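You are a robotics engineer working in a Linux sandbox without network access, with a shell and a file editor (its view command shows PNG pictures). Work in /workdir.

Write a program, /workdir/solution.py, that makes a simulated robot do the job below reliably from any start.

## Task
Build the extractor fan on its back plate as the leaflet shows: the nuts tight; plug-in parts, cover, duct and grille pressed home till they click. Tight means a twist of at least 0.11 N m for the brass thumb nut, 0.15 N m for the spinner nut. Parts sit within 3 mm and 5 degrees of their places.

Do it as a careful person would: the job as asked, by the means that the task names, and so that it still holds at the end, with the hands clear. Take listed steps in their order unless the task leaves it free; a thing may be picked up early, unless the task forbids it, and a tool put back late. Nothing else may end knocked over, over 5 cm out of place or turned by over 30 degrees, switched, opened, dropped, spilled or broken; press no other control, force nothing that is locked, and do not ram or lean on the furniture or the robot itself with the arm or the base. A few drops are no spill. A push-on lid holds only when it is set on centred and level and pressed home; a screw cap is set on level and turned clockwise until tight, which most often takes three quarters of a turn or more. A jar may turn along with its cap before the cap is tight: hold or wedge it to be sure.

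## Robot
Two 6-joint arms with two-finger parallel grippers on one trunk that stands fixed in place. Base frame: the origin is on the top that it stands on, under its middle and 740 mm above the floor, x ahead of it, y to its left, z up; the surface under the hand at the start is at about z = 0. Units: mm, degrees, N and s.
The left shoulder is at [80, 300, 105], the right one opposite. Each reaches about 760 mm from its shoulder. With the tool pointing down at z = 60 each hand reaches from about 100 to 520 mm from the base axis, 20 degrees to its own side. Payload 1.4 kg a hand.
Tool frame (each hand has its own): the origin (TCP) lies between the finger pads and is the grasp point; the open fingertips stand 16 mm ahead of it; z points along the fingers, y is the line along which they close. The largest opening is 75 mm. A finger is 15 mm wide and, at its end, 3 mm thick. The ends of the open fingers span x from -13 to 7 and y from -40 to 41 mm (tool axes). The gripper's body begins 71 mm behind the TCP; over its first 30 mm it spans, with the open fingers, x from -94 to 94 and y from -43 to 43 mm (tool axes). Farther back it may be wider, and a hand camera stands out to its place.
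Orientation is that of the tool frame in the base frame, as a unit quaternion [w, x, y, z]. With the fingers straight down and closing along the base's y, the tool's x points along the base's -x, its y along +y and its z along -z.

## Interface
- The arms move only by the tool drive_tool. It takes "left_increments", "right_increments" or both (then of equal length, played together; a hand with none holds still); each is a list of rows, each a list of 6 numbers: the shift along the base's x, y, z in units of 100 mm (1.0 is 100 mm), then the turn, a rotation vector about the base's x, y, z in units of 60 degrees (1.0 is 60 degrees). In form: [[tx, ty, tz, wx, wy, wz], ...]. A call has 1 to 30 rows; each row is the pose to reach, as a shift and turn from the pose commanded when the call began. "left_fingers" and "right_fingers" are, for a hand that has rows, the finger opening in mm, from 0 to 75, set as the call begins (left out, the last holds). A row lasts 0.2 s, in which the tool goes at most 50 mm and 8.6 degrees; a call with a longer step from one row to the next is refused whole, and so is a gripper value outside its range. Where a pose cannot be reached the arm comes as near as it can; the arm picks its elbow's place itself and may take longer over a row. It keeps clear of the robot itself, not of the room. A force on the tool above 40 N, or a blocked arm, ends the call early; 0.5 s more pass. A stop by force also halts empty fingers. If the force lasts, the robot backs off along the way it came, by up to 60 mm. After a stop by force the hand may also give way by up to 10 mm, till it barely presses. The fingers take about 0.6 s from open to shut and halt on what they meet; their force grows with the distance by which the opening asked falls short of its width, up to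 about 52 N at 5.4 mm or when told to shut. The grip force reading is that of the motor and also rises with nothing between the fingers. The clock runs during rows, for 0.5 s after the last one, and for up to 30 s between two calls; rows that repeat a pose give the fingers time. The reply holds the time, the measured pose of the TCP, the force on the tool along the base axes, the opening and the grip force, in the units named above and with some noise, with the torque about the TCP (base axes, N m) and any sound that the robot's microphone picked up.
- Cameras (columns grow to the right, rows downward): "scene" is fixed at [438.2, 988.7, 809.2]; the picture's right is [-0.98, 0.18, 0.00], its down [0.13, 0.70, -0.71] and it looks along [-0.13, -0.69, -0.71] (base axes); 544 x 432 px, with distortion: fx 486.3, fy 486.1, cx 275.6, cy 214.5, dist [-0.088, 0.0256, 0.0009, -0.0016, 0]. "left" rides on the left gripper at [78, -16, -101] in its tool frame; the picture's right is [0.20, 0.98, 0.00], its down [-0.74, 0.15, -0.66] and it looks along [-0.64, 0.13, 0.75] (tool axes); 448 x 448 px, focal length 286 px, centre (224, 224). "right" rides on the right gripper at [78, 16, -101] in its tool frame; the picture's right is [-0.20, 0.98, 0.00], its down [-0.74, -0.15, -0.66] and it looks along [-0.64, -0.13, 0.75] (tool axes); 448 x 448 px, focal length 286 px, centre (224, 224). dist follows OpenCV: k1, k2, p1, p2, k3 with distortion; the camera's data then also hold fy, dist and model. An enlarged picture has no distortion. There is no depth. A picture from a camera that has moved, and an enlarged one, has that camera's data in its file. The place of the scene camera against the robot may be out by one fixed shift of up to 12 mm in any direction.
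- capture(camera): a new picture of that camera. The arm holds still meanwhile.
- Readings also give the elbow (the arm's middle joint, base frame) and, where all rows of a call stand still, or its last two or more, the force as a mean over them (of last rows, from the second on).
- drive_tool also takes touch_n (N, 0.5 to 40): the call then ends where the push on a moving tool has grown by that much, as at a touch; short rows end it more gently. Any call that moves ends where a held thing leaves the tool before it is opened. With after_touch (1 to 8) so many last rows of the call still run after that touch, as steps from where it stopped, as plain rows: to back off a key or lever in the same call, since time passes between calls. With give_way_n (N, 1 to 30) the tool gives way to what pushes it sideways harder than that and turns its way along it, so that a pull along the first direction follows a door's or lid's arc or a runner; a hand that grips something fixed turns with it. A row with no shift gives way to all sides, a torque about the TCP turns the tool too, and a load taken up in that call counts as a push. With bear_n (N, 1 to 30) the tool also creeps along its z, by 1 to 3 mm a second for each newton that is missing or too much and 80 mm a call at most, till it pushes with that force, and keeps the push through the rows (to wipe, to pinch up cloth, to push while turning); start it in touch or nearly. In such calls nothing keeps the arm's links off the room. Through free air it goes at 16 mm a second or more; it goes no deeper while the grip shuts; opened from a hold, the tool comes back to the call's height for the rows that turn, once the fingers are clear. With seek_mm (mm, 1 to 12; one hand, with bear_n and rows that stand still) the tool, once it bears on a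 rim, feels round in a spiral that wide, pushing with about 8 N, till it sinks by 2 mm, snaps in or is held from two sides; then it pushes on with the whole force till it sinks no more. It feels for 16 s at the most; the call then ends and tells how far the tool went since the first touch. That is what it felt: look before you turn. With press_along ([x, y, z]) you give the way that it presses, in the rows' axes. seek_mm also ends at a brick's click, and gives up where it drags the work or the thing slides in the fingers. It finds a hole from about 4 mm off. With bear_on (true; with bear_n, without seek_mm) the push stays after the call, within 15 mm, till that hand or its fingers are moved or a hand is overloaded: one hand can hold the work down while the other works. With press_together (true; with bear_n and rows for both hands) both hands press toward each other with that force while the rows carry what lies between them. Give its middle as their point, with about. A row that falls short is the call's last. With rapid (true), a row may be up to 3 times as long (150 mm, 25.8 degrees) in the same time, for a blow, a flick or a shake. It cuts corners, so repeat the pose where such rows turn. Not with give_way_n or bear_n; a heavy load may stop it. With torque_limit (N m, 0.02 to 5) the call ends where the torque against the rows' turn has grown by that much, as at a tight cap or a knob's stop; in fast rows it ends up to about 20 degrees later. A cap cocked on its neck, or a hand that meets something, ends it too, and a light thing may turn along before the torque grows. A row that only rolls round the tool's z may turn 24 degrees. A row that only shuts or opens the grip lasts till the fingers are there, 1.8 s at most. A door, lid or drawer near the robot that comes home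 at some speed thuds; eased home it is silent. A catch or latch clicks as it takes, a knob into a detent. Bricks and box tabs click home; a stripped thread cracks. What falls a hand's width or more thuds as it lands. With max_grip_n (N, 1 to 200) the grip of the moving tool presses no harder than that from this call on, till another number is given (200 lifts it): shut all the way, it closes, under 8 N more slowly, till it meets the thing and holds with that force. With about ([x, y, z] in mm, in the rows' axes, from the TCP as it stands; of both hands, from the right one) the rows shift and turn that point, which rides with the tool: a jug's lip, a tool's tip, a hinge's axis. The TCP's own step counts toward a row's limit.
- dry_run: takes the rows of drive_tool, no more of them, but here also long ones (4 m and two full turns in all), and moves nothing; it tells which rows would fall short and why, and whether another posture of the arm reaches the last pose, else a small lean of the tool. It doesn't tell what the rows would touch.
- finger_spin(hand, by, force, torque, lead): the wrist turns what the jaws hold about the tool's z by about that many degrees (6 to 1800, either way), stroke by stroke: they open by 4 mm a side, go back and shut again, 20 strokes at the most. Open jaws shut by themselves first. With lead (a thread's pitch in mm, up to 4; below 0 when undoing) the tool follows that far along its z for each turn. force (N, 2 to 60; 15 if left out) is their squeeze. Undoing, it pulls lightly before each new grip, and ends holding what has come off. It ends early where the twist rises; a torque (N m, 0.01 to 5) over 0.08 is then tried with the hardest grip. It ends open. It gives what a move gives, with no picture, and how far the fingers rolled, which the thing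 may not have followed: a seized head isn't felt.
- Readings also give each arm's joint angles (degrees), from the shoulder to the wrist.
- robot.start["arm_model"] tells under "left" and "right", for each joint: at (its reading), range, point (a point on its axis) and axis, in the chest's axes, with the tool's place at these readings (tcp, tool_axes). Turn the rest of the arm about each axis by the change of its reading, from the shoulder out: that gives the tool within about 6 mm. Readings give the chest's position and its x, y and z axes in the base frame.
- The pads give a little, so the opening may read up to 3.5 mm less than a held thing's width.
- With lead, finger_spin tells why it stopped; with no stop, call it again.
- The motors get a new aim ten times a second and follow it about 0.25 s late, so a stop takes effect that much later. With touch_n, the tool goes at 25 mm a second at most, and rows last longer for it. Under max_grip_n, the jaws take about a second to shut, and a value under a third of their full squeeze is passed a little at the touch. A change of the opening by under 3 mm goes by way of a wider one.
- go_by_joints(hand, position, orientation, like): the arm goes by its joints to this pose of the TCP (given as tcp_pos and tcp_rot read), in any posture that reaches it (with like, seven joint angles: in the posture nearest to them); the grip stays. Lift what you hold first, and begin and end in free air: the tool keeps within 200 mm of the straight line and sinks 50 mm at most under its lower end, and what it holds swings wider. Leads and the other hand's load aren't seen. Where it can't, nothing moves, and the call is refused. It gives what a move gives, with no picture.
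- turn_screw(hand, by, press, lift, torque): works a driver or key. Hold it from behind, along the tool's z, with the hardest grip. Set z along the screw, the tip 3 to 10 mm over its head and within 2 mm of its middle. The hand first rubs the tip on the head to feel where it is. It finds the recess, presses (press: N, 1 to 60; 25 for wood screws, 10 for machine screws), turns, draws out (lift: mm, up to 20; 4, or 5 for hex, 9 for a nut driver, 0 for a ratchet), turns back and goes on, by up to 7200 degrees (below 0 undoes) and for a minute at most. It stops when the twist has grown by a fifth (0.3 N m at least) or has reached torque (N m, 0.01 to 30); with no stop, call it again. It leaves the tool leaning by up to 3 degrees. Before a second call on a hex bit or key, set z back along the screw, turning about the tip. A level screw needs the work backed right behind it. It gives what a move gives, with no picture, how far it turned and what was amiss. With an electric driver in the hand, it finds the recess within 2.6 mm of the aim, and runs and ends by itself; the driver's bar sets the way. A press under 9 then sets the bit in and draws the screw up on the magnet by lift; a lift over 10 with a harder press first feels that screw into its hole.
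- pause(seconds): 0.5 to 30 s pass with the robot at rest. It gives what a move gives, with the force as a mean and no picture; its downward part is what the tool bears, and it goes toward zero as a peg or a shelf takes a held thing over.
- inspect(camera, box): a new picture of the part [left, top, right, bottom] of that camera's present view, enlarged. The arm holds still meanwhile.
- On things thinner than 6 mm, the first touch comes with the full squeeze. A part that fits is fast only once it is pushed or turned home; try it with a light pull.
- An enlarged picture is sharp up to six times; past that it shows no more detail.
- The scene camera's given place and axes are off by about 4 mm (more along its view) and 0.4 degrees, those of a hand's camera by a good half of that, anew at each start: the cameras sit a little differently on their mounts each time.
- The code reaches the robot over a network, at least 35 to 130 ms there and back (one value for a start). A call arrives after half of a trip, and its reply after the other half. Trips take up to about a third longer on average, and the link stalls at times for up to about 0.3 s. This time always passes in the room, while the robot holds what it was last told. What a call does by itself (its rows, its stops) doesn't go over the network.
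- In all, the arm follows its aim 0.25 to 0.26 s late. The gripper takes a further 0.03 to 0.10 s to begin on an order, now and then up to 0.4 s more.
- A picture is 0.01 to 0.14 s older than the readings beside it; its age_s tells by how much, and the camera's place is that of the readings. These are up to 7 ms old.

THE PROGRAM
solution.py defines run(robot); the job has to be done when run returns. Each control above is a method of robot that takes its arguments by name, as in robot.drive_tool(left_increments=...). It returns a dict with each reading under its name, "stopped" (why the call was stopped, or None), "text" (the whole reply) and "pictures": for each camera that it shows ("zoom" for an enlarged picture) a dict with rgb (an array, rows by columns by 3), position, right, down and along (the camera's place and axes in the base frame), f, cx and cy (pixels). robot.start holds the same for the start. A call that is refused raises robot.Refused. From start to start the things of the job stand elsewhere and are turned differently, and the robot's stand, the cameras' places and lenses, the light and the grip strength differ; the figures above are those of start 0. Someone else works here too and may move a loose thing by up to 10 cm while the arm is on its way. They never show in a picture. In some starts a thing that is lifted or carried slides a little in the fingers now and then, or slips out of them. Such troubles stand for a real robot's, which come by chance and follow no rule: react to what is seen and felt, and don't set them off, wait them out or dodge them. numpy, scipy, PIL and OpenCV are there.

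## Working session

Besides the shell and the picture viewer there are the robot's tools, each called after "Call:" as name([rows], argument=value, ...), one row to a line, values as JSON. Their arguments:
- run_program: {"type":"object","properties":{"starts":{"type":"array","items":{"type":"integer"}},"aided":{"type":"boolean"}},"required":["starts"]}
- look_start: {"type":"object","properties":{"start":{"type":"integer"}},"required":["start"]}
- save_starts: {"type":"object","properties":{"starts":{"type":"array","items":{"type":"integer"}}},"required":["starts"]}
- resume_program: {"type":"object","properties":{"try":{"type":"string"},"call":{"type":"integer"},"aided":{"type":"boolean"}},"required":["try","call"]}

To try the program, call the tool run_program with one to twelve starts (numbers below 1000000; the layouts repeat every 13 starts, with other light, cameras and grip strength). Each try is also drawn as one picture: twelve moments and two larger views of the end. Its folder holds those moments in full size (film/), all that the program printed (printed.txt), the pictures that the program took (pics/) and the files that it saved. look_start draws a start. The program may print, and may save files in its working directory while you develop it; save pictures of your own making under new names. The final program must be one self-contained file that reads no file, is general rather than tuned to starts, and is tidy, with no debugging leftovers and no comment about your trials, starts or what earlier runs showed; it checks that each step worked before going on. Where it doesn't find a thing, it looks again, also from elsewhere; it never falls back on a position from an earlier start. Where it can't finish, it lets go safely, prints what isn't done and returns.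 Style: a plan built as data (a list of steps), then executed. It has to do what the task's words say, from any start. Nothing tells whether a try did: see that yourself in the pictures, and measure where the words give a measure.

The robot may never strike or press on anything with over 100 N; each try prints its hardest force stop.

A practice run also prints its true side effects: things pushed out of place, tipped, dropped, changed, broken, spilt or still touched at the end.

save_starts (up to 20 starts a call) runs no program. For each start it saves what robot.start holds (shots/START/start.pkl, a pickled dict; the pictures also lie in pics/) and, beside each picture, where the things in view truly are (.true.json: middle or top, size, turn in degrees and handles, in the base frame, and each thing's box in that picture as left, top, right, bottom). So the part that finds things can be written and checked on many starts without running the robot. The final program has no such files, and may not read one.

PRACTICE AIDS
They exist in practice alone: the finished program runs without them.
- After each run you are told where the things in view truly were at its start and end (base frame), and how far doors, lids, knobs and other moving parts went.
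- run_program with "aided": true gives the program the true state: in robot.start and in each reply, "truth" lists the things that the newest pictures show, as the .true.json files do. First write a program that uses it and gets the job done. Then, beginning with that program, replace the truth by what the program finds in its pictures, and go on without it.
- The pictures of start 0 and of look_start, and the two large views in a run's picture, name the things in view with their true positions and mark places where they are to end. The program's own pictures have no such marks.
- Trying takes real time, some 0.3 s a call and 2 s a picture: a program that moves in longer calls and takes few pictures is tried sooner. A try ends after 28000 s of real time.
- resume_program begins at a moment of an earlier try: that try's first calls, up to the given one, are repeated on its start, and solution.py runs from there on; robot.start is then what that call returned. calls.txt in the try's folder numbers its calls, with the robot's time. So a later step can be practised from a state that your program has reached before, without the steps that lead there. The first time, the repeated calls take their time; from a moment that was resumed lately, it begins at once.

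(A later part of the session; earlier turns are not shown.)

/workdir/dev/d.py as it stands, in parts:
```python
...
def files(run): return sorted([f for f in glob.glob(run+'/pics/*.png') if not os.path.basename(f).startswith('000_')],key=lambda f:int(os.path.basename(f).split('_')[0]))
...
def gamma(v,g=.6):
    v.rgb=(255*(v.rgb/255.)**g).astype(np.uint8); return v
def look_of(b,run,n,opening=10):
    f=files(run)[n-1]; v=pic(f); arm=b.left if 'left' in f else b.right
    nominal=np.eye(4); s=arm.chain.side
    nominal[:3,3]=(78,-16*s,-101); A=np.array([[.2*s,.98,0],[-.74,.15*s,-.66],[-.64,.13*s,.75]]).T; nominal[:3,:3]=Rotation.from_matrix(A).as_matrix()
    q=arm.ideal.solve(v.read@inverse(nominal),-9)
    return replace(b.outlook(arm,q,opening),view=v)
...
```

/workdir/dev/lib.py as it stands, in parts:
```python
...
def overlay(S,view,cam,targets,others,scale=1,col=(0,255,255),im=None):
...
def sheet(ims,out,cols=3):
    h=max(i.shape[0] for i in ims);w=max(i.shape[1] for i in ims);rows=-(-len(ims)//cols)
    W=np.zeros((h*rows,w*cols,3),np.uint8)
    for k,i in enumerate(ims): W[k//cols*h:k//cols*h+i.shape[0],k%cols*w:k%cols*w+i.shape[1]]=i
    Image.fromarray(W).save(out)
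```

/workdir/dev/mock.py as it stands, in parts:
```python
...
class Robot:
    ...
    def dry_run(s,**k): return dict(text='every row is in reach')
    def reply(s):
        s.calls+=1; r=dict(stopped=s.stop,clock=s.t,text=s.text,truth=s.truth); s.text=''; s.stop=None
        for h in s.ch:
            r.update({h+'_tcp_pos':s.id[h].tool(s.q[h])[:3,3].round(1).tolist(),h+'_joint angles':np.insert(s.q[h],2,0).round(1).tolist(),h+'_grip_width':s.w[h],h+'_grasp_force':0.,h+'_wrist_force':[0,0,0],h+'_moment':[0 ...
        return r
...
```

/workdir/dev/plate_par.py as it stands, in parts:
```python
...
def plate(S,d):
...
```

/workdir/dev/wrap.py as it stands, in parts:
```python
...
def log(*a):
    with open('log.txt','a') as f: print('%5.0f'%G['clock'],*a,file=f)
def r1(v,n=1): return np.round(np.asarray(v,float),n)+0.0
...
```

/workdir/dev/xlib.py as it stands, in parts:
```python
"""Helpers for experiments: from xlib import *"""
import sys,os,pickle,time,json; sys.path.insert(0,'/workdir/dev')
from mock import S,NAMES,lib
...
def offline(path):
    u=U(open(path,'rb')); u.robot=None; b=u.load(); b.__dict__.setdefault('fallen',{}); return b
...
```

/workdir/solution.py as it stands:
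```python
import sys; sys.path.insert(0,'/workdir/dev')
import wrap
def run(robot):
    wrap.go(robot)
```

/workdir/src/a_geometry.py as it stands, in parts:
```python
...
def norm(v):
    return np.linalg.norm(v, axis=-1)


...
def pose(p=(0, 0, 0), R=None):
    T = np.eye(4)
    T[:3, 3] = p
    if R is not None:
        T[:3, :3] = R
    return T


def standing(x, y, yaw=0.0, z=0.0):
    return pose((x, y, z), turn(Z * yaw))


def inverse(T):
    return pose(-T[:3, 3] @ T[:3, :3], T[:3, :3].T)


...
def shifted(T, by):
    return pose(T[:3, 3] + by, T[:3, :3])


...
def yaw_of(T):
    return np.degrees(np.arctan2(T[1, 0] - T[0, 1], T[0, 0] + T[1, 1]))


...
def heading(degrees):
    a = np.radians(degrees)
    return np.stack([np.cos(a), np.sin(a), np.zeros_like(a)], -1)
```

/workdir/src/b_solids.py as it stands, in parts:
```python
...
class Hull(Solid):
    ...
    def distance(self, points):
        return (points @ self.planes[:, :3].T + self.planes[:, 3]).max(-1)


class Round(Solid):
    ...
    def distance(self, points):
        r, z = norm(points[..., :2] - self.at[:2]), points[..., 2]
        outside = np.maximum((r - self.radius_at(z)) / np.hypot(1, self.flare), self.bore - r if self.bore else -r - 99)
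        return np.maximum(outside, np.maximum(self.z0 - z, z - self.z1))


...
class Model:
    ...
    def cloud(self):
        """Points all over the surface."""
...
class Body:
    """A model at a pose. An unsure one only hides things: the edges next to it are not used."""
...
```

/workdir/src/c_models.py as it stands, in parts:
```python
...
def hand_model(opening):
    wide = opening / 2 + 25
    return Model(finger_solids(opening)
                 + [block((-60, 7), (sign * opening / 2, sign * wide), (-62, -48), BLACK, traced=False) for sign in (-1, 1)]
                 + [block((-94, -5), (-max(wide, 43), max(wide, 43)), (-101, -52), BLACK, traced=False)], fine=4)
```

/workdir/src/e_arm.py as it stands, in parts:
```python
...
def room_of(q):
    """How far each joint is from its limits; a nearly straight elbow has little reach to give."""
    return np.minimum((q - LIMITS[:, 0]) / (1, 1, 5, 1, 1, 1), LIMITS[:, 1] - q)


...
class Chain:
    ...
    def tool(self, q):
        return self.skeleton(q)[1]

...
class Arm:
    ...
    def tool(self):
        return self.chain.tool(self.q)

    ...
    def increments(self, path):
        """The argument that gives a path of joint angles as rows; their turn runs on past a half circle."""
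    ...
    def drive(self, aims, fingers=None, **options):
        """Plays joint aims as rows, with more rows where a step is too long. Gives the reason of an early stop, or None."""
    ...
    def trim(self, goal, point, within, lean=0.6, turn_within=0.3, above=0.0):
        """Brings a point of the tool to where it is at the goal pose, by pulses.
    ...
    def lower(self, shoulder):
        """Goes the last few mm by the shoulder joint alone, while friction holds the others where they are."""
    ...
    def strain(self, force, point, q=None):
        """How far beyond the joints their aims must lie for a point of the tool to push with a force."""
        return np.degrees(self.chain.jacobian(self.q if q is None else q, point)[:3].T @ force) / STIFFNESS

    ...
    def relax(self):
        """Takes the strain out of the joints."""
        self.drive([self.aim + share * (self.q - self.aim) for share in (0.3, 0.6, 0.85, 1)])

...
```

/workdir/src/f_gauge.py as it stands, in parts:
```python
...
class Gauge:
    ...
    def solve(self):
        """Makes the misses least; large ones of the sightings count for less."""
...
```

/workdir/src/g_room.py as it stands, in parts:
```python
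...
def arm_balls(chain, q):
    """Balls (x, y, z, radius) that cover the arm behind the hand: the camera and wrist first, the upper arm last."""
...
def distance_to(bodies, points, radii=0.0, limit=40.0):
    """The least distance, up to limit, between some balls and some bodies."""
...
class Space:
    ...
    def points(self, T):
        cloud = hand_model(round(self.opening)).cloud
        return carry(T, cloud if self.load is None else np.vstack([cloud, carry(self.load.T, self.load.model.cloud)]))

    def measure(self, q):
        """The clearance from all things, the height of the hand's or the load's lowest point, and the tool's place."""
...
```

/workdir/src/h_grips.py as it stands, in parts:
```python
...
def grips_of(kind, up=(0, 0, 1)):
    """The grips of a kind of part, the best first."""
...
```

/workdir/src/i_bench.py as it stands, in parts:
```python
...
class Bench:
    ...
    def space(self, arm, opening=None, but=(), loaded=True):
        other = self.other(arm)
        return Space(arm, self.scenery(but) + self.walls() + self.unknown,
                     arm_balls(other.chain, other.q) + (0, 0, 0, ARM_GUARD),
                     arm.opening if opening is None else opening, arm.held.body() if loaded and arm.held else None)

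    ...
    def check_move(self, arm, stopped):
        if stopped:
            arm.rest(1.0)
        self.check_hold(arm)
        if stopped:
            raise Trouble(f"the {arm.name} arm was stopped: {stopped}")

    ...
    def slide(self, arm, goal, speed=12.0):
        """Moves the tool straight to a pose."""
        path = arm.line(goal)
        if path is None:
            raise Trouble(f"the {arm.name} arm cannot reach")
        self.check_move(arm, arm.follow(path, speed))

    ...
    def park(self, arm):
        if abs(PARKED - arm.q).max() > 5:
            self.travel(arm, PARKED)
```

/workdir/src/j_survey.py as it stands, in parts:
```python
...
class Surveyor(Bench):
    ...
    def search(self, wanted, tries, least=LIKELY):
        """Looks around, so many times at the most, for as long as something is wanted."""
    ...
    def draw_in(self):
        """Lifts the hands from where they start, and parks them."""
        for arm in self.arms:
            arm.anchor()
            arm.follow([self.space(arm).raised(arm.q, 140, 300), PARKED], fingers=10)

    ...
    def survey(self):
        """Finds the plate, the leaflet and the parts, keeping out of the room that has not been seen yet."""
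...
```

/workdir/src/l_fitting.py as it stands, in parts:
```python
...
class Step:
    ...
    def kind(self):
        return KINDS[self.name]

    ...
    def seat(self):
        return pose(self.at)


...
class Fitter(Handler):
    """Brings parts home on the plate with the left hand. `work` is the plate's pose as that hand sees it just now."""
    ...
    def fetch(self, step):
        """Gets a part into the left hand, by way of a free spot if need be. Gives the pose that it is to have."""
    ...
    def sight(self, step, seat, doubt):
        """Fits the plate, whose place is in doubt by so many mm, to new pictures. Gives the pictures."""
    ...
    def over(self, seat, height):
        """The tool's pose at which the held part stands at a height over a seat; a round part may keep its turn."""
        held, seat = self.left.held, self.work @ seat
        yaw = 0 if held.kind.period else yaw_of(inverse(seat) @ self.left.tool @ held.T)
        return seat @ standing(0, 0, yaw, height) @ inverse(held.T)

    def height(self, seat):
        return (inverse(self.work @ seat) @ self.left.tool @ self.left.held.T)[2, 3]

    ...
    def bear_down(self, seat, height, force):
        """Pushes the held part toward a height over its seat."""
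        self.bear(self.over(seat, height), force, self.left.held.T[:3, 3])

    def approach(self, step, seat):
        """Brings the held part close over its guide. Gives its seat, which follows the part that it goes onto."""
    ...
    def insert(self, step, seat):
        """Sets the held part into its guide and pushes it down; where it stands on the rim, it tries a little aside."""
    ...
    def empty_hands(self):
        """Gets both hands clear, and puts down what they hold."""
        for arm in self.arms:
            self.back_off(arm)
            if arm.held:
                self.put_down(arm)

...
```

```bash
cd /workdir; cat > /tmp/t.py <<'E'
import sys; sys.path.insert(0,'/workdir/dev')
from xlib import *
import mock
b=offline('/workdir/runs/051_start70/skip02.state')
r=mock.Robot(0); b.robot=r
for a in b.arms: a.robot=r; a.q=PARKED.copy(); a.sent=a.q
part=[p for p in b.loose if p.kind.name=='grommet'][0]
arm=b.left
rows=[]
for g in grips_of(part.kind):
    qs=[arm.chain.solve(g.on(part.T,g.back*s),-50) for s in (0,.5,1)]
    if any(q is None for q in qs): continue
    room=min(room_of(q).min() for q in qs)
    if room<3: continue
    sp=b.space(arm,g.opening,[part],False)
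    out=[]
    for q in qs[::2]:
        T,balls=arm.chain.tool(q),arm_balls(arm.chain,q); pts=sp.points(T)
        coarse = np.c_[pts[::12], np.full(len(pts[::12]), 8.0)]
        one,other=np.vstack([coarse, balls[:4]]), balls[12:]
        d=(norm(one[:, None, :3] - other[:, :3]) - one[:, 3:] - other[:, 3])
        foot=[Body(ARM_FOOT,pose(arm.ideal.base))]
        dd=ARM_FOOT.distance(pts-arm.ideal.base); k=dd.argmin()
        bf=np.flatnonzero(hand_model(round(sp.opening)).cloud[:, 2] < -40)
        out.append((round(distance_to(foot,pts),1),tuple(hand_model(round(sp.opening)).cloud[k].round().astype(int).tolist()),round(distance_to(foot,balls[:11,:3],balls[:11,3]),1),round(d.min(),1),round(pts[bf,2].min(),1)))
    rows.append((min(min(o[0],o[2],o[3],o[4]-4) for o in out),g.tilt,round(yaw_of(g.on(part.T))),out))
rows.sort(key=lambda r:-r[0])
for x in rows[:14]: print(str(x).replace('np.float64',''))
E
timeout 300 python /tmp/t.py; python - <<'E'
import sys; sys.path.insert(0,'/workdir/dev')
from xlib import *
import d as D
F=D.files('/workdir/runs/051_start70')
b=offline('/workdir/runs/051_start70/skip02.state')
ims=[]
for n in (39,40):
    l=D.look_of(b,'/workdir/runs/051_start70',n); v=D.gamma(l.view,.45)
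    ims.append(lib.overlay(S,v,l.camera,[Body(ARM_FOOT,pose(b.left.ideal.base))],[l.hand],2))
lib.sheet(ims,'/tmp/d.png',2)
E
```

```text
((-3.7), 31, 65, [((-3.7), (7, 18, 15), (-1.9), (-0.1), (15.2)), ((5.8), (7, 18, 16), (20.0), (5.3), (37.7))])
((-4.0), 38, 65, [((-4.0), (7, 18, 16), (4.0), (-0.3), (1.6)), ((9.2), (7, 18, 16), (25.2), (9.4), (24.1))])
((-4.3), 31, 77, [((-4.3), (7, 19, 12), (0.3), (5.5), (15.2)), ((2.4), (7, 18, 16), (20.2), (8.8), (37.7))])
((-4.4), 38, 53, [((-2.2), (7, 18, 16), (3.7), (-4.4), (1.6)), ((13.4), (7, 18, 16), (27.0), (7.9), (24.1))])
((-4.4), 38, 77, [((-4.4), (7, 18, 15), (3.6), (3.4), (1.6)), ((5.0), (7, 18, 16), (23.0), (10.3), (24.1))])
((-4.5), 38, 89, [((-4.5), (7, 20, 3), (2.6), (6.5), (1.6)), ((1.2), (7, 18, 16), (20.6), (10.8), (24.1))])
((-5.8), 31, 89, [((-5.8), (7, 41, -62), (2.2), (10.5), (15.2)), ((-4.5), (7, 33, -37), (18.6), (11.8), (37.7))])
((-6.2), 24, 77, [((-6.2), (7, 41, -62), (-4.4), (9.5), (28.6)), ((-3.8), (7, 33, -37), (15.7), (10.2), (51.1))])
((-6.3), 31, 53, [((-2.3), (7, 18, 16), (-4.1), (-6.3), (15.2)), ((9.7), (7, 18, 16), (19.5), (1.3), (37.7))])
((-8.4), 24, 65, [((-3.4), (7, 19, 12), (-8.4), (2.1), (28.6)), ((2.6), (7, 30, -30), (14.2), (4.2), (51.1))])
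((-8.8), 38, 41, [((0.6), (7, 18, 16), (2.8), (-8.8), (1.6)), ((17.6), (7, 18, 16), (28.0), (5.9), (24.1))])
((-9.4), 38, 101, [((-9.4), (7, 30, -30), (1.2), (9.0), (1.6)), ((-4.4), (7, 33, -37), (18.3), (10.6), (24.1))])
((-9.8), 24, 53, [((-1.9), (7, 18, 15), (-9.8), (-6.0), (28.6)), ((6.5), (7, 18, 16), (13.1), (-2.3), (51.1))])
((-10.6), 15, 65, [((-8.0), (7, 41, -62), (-10.6), (7.9), (45.3)), ((-6.7), (7, 33, -37), (5.9), (7.1), (67.8))])
```

View /tmp/d.png

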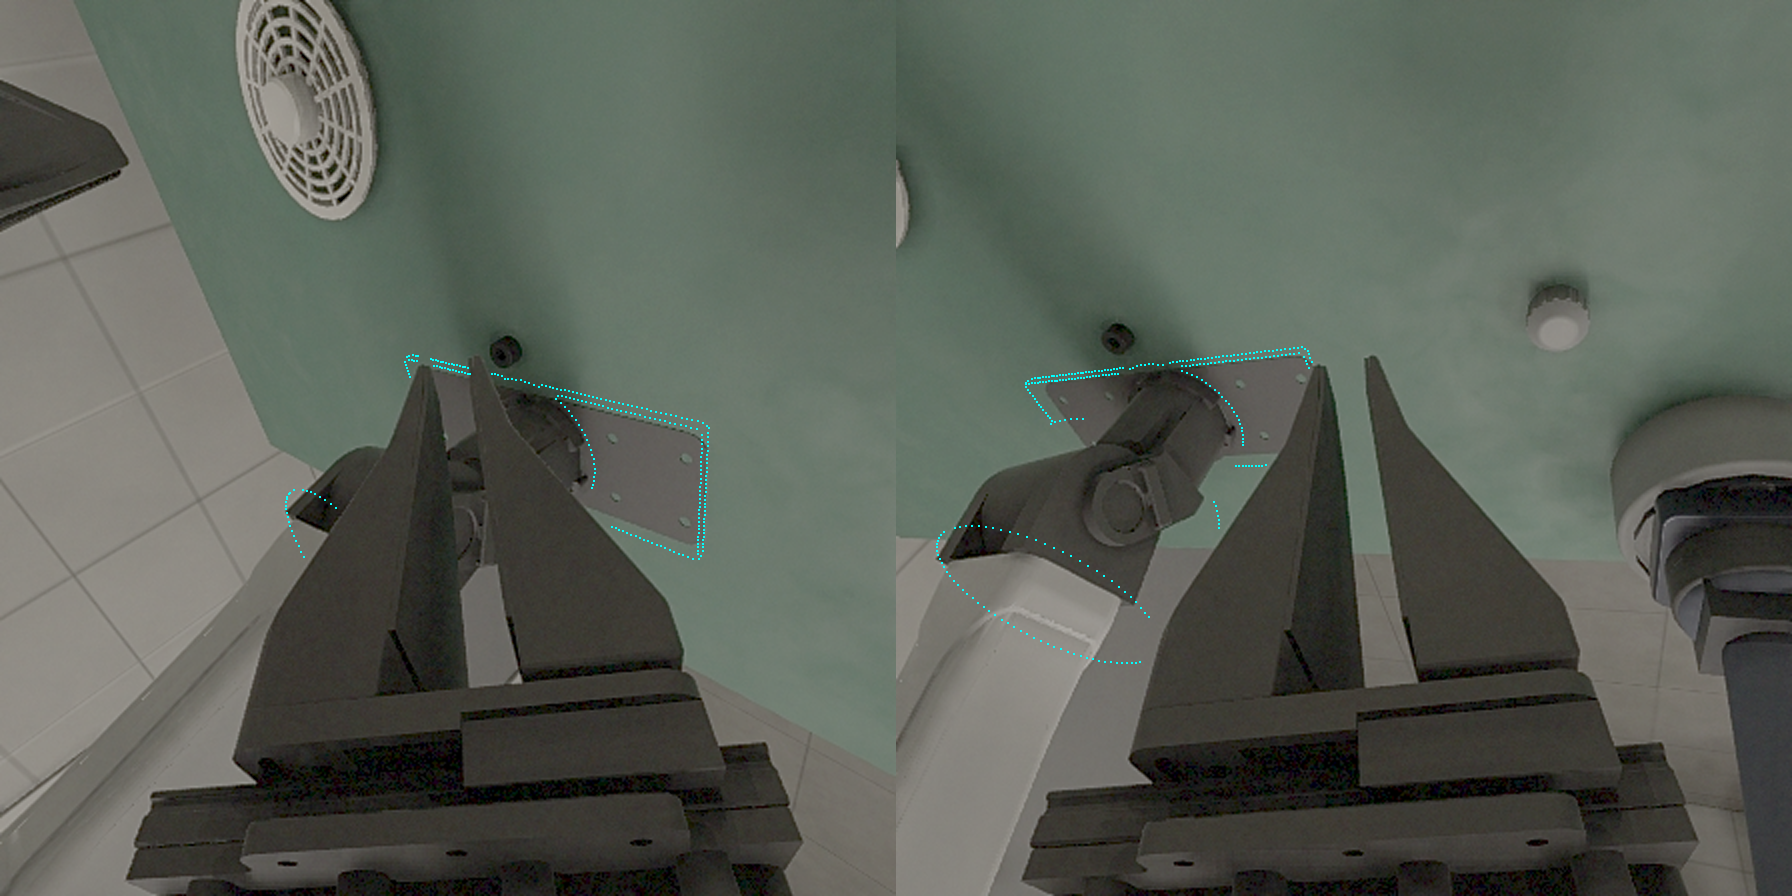

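```bash
cd /workdir; cat > dev/exp_rub.py <<'E'
"""Cover insertion with deliberate offsets, with a rubbing search."""
import sys; sys.path.insert(0,'/workdir/dev')
from wrap import *
def rub(b,seat,radius,swing,force,n=16,speed=3.0):
    arm=b.left; point=arm.held.T[:3,3]
    a=np.linspace(0,4*np.pi,2*n+1); ramp=np.minimum(np.minimum(a,4*np.pi-a)/1.5,1)
    path=[arm.chain.solve(b.over(seat@standing(*(radius*r*heading(np.degrees(t)))[:2],swing*r*np.sin(1.5*t)),0),-1.0) for t,r in zip(a,ramp)]
    path=np.array([q+arm.strain(-force*Z,point,q) for q in path])
    lead=FRICTION*np.clip(np.gradient(path,axis=0)/0.02,-1,1); lead[:,1]=np.abs(lead[:,1])*0
    b.check_move(arm,arm.drive(list(path+lead)))
def trial(b,step,seat,off,mode):
    arm=b.left; aim=seat@standing(*off)
    b.slide(arm,b.over(aim,step.entry+5),8.0)
    for _ in range(2):
        b.sight(step,seat,0.8); shoulder=arm.trim(b.over(aim,step.entry),arm.held.T[:3,3],0.25,above=4.0)
    arm.lower(shoulder+1.3); arm.catches=0
    b.bear_down(aim,0,4); res='miss'
    if b.catches>0: res='direct'
    else:
        for k,(radius,swing,force) in enumerate(mode):
            rub(b,aim,radius,swing,force)
            rel=inverse(b.work@seat)@arm.tool@arm.held.T; log('   rub',radius,swing,force,'rel',r1(rel[:3,3]),'F',arm.reply['left_wrist_force'],'catches',b.catches)
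            if b.catches>0: res='rub%d'%k; break
            b.bear_down(aim,0,10)
            if b.catches>0: res='rub%d+press'%k; break
    arm.relax(); b.sight(step,seat,0.8)
    log('TRIAL',r1(off),mode[0],res,'height %.1f'%b.height(seat),'slid',r1(gap(inverse(arm.hold.T),arm.held.T))); print('T',r1(off),mode[0],res)
    b.slide(arm,shifted(arm.tool,18*Z),6.0)
def near_foot(b):
    arm=b.left; kind=KINDS['grommet']
    for r in (55,63,72,85):
        T=standing(*(arm.chain.base[:2]+(r,10))); ok=[]; n=0
        for g in grips_of(kind):
            qs=[arm.chain.solve(g.on(T,g.back*s),3.0) for s in (1,0)]
            if any(q is None for q in qs) or g.tilt not in (15,31,38,44): continue
            sp=b.space(arm,g.opening,b.loose,False); c=min(sp.measure(q)[0] for q in qs)
            if c<-12 or n>25: continue
            n+=1; path=[*np.linspace(arm.q,PARKED,4),*np.linspace(PARKED,qs[0],20),qs[1]]
            t=b.robot.dry_run(**arm.increments(path))['text']
            ok.append((g.tilt,round(yaw_of(g.on(T))),round(c),'ok' if 'fall short' not in t else t[:330]))
        for x in ok: log('FOOT',r,x)
def run(robot):
    b=Fitter(robot); b.draw_in(); b.survey(); b.park(b.right); b.park(b.left)
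    if FOOT: near_foot(b)
    step=PLAN[10]; rng=np.random.default_rng(int(b.plate[1,3]*10)%1000)
    for _ in range(5):
        try: b.empty_hands(); seat=b.approach(step,b.fetch(step)); break
        except Trouble as e: log(e)
    for k in range(N):
        off=rng.uniform(-1,1,3)*(1.5,1.5,1.0)
        try: trial(b,step,seat,off,MODES[k%len(MODES)])
        except Trouble as e: log('TROUBLE',e); print(e); break
FOOT=True; N=12
MODES=[((2.0,1.5,2),(3.5,2.5,2)),((3.5,2.5,2),(5,3,2)),((3.0,2.0,-2),(4.5,3,-2))]
E
cat > solution.py <<'E'
import sys; sys.path.insert(0,'/workdir/dev')
from exp_rub import run
E
timeout 100 python -c "
import sys; sys.path.insert(0,'/workdir/dev'); import exp_rub; print('ok')"
```

```text
ok
```

Call:
run_program(starts=[66,59,61], aided=true)

```text
start 66: the program ran to its end; ended at 675 s after 511 calls; force stops 0; side effects: xf cover is still touched; picture: runs/052_start66/film.png
truly, at the start (base frame, mm): motor grommet middle [504.0, 351.0, 5.0], turned -62.0 degrees; motor grommet middle [194.0, 237.0, 5.0], turned -144.0 degrees; fan motor middle [295.0, 32.0, 39.0], turned 56.0 degrees; impeller middle [449.0, 61.0, 15.0], turned -153.0 degrees; brass thumb nut middle [140.0, 279.0, 11.0], turned 92.0 degrees; brass thumb nut middle [373.0, 493.0, 11.0], turned 84.0 degrees; brass thumb nut middle [388.0, 434.0, 11.0], turned -151.0 degrees; spinner nut middle [160.0, 39.0, 10.0], turned -143.0 degrees; motor capacitor middle [485.0, -124.0, 16.0], turned 84.0 degrees; timer module middle [346.0, 135.0, 15.0], turned -75.0 degrees; damp sensor middle [158.0, -53.0, 13.0], turned 153.0 degrees; wiring cover middle [651.0, -29.0, 21.0], turned 16.0 degrees; fan duct middle [460.0, 530.0, 46.0], turned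 -90.0 degrees; fan grille middle [178.0, 555.0, 12.0], turned 131.0 degrees; fan leaflet middle [718.0, 271.0, 133.0], turned -92.0 degrees
truly, at the end (base frame, mm): motor grommet middle [504.0, 351.0, 5.0], turned -62.0 degrees; motor grommet middle [194.0, 237.0, 5.0], turned -144.0 degrees; fan motor middle [295.0, 32.0, 39.0], turned 56.0 degrees; impeller middle [449.0, 61.0, 15.0], turned -153.0 degrees; brass thumb nut middle [140.0, 279.0, 11.0], turned 92.0 degrees; brass thumb nut middle [388.0, 434.0, 11.0], turned -151.0 degrees; spinner nut middle [160.0, 39.0, 10.0], turned -143.0 degrees; motor capacitor middle [485.0, -124.0, 16.0], turned 84.0 degrees; timer module middle [346.0, 135.0, 15.0], turned -75.0 degrees; damp sensor middle [158.0, -53.0, 13.0], turned 153.0 degrees; wiring cover middle [383.0, 223.0, 47.0], turned 88.0 degrees; fan duct middle [460.0, 530.0, 46.0], turned -90.0 degrees; fan grille middle [178.0, 555.0, 12.0], turned 131.0 degrees; fan leaflet middle [718.0, 271.0, 133.0], turned -92.0 degrees
T [-1.4 -1.2  0.6] (2.0, 1.5, 2) rub1+press
T [-0.6  0.3 -0.7] (3.5, 2.5, 2) rub0+press
T [-1.   0.4  0.2] (3.0, 2.0, -2) miss
T [ 0.4 -0.4 -1. ] (2.0, 1.5, 2) rub1+press
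T [1.4 0.6 0.6] (3.5, 2.5, 2) rub0+press
T [0.1 0.3 0.2] (3.0, 2.0, -2) miss
T [ 1.   0.4 -0.7] (2.0, 1.5, 2) miss
T [ 0.7 -1.  -0.7] (3.5, 2.5, 2) miss
T [1.4 0.4 0.6] (3.0, 2.0, -2) miss
the back plate cannot be made out

start 59: the program ran to its end; ended at 579 s after 400 calls; force stops 0; side effects: xf cover is still touched; picture: runs/052_start59/film.png
truly, at the start (base frame, mm): motor grommet middle [391.0, 259.0, 5.0], turned 9.0 degrees; motor grommet middle [259.0, 128.0, 5.0], turned 92.0 degrees; motor grommet middle [251.0, 230.0, 5.0], turned -171.0 degrees; fan motor middle [499.0, -43.0, 39.0], turned 46.0 degrees; impeller middle [346.0, -138.0, 15.0], turned 52.0 degrees; brass thumb nut middle [111.0, -29.0, 11.0], turned -100.0 degrees; brass thumb nut middle [305.0, 258.0, 11.0], turned 157.0 degrees; brass thumb nut middle [189.0, 132.0, 11.0], turned 165.0 degrees; spinner nut middle [217.0, 2.0, 10.0], turned 110.0 degrees; motor capacitor middle [149.0, -117.0, 16.0], turned -101.0 degrees; timer module middle [16.0, -136.0, 15.0], turned 108.0 degrees; damp sensor middle [312.0, -309.0, 13.0], turned 175.0 degrees; wiring cover middle [240.0, -68.0, 21.0], turned 133.0 degrees; fan duct middle [665.0, 217.0, 46.0], turned 163.0 degrees; fan grille middle [545.0, 432.0, 12.0], turned 158.0 degrees; fan leaflet middle [628.0, -166.0, 133.0], turned -139.0 degrees
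truly, at the end (base frame, mm): motor grommet middle [391.0, 259.0, 5.0], turned 9.0 degrees; motor grommet middle [259.0, 128.0, 5.0], turned 92.0 degrees; motor grommet middle [251.0, 230.0, 5.0], turned -171.0 degrees; fan motor middle [499.0, -43.0, 39.0], turned 46.0 degrees; impeller middle [346.0, -138.0, 15.0], turned 52.0 degrees; brass thumb nut middle [111.0, -29.0, 11.0], turned -100.0 degrees; brass thumb nut middle [305.0, 258.0, 11.0], turned 157.0 degrees; brass thumb nut middle [189.0, 132.0, 11.0], turned 165.0 degrees; spinner nut middle [217.0, 2.0, 10.0], turned 110.0 degrees; motor capacitor middle [149.0, -117.0, 16.0], turned -101.0 degrees; timer module middle [16.0, -136.0, 15.0], turned 108.0 degrees; damp sensor middle [312.0, -309.0, 13.0], turned 175.0 degrees; wiring cover middle [356.0, 30.0, 46.0], turned -135.0 degrees; fan duct middle [665.0, 217.0, 46.0], turned 163.0 degrees; fan grille middle [545.0, 432.0, 12.0], turned 158.0 degrees; fan leaflet middle [628.0, -166.0, 133.0], turned -139.0 degrees
T [-1.1 -0.1 -1. ] (2.0, 1.5, 2) rub1
T [ 0.  -0.3  1. ] (3.5, 2.5, 2) rub0
T [-0.7  0.8 -0.8] (3.0, 2.0, -2) miss
T [ 0.4 -0.5  0.2] (2.0, 1.5, 2) rub0
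T [0.1 1.4 0.3] (3.5, 2.5, 2) rub0
T [ 0.7 -1.3  0.5] (3.0, 2.0, -2) miss
T [-0.6 -1.2 -0.7] (2.0, 1.5, 2) miss
T [ 0.8 -0.5  0.5] (3.5, 2.5, 2) rub0+press
T [0.6 0.5 0.6] (3.0, 2.0, -2) miss
the back plate cannot be made out

start 61: the program ran to its end; ended at 572 s after 400 calls; force stops 0; side effects: xf cover is still touched; picture: runs/052_start61/film.png
truly, at the start (base frame, mm): motor grommet middle [422.0, 301.0, 5.0], turned 180.0 degrees; motor grommet middle [533.0, 183.0, 5.0], turned 163.0 degrees; fan motor middle [347.0, 349.0, 39.0], turned 109.0 degrees; impeller middle [363.0, -139.0, 15.0], turned 71.0 degrees; brass thumb nut middle [307.0, 178.0, 11.0], turned -27.0 degrees; brass thumb nut middle [397.0, 250.0, 11.0], turned 116.0 degrees; brass thumb nut middle [217.0, -10.0, 11.0], turned -74.0 degrees; spinner nut middle [292.0, 231.0, 10.0], turned 161.0 degrees; motor capacitor middle [110.0, 120.0, 16.0], turned 104.0 degrees; timer module middle [290.0, -18.0, 15.0], turned -90.0 degrees; damp sensor middle [220.0, 163.0, 13.0], turned 15.0 degrees; wiring cover middle [140.0, -120.0, 21.0], turned -67.0 degrees; fan duct middle [712.0, 193.0, 46.0], turned -47.0 degrees; fan grille middle [492.0, 429.0, 12.0], turned -28.0 degrees; fan leaflet middle [620.0, -186.0, 133.0], turned -137.0 degrees
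truly, at the end (base frame, mm): motor grommet middle [422.0, 301.0, 5.0], turned 180.0 degrees; motor grommet middle [533.0, 183.0, 5.0], turned 163.0 degrees; fan motor middle [347.0, 349.0, 39.0], turned 109.0 degrees; impeller middle [363.0, -139.0, 15.0], turned 71.0 degrees; brass thumb nut middle [307.0, 178.0, 11.0], turned -27.0 degrees; brass thumb nut middle [397.0, 250.0, 11.0], turned 116.0 degrees; brass thumb nut middle [217.0, -10.0, 11.0], turned -74.0 degrees; spinner nut middle [292.0, 231.0, 10.0], turned 161.0 degrees; motor capacitor middle [110.0, 120.0, 16.0], turned 104.0 degrees; timer module middle [290.0, -18.0, 15.0], turned -90.0 degrees; damp sensor middle [220.0, 163.0, 13.0], turned 15.0 degrees; wiring cover middle [357.0, 32.0, 48.0], turned -134.0 degrees; fan duct middle [712.0, 193.0, 46.0], turned -47.0 degrees; fan grille middle [492.0, 429.0, 12.0], turned -28.0 degrees; fan leaflet middle [620.0, -186.0, 133.0], turned -137.0 degrees
T [ 0.   1.4 -0.7] (2.0, 1.5, 2) miss
T [ 1.3 -0.6 -0.2] (3.5, 2.5, 2) rub0
T [ 1.  -0.3  0.1] (3.0, 2.0, -2) miss
T [-1.4  0.8  0.1] (2.0, 1.5, 2) miss
T [-0.5  0.9 -0.4] (3.5, 2.5, 2) miss
T [-0.1 -1.1 -0.2] (3.0, 2.0, -2) miss
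T [-0.9 -0.7  0.5] (2.0, 1.5, 2) rub1+press
T [-0.7  0.   1. ] (3.5, 2.5, 2) miss
T [1.4 0.7 0.1] (3.0, 2.0, -2) miss
the back plate cannot be made out
```

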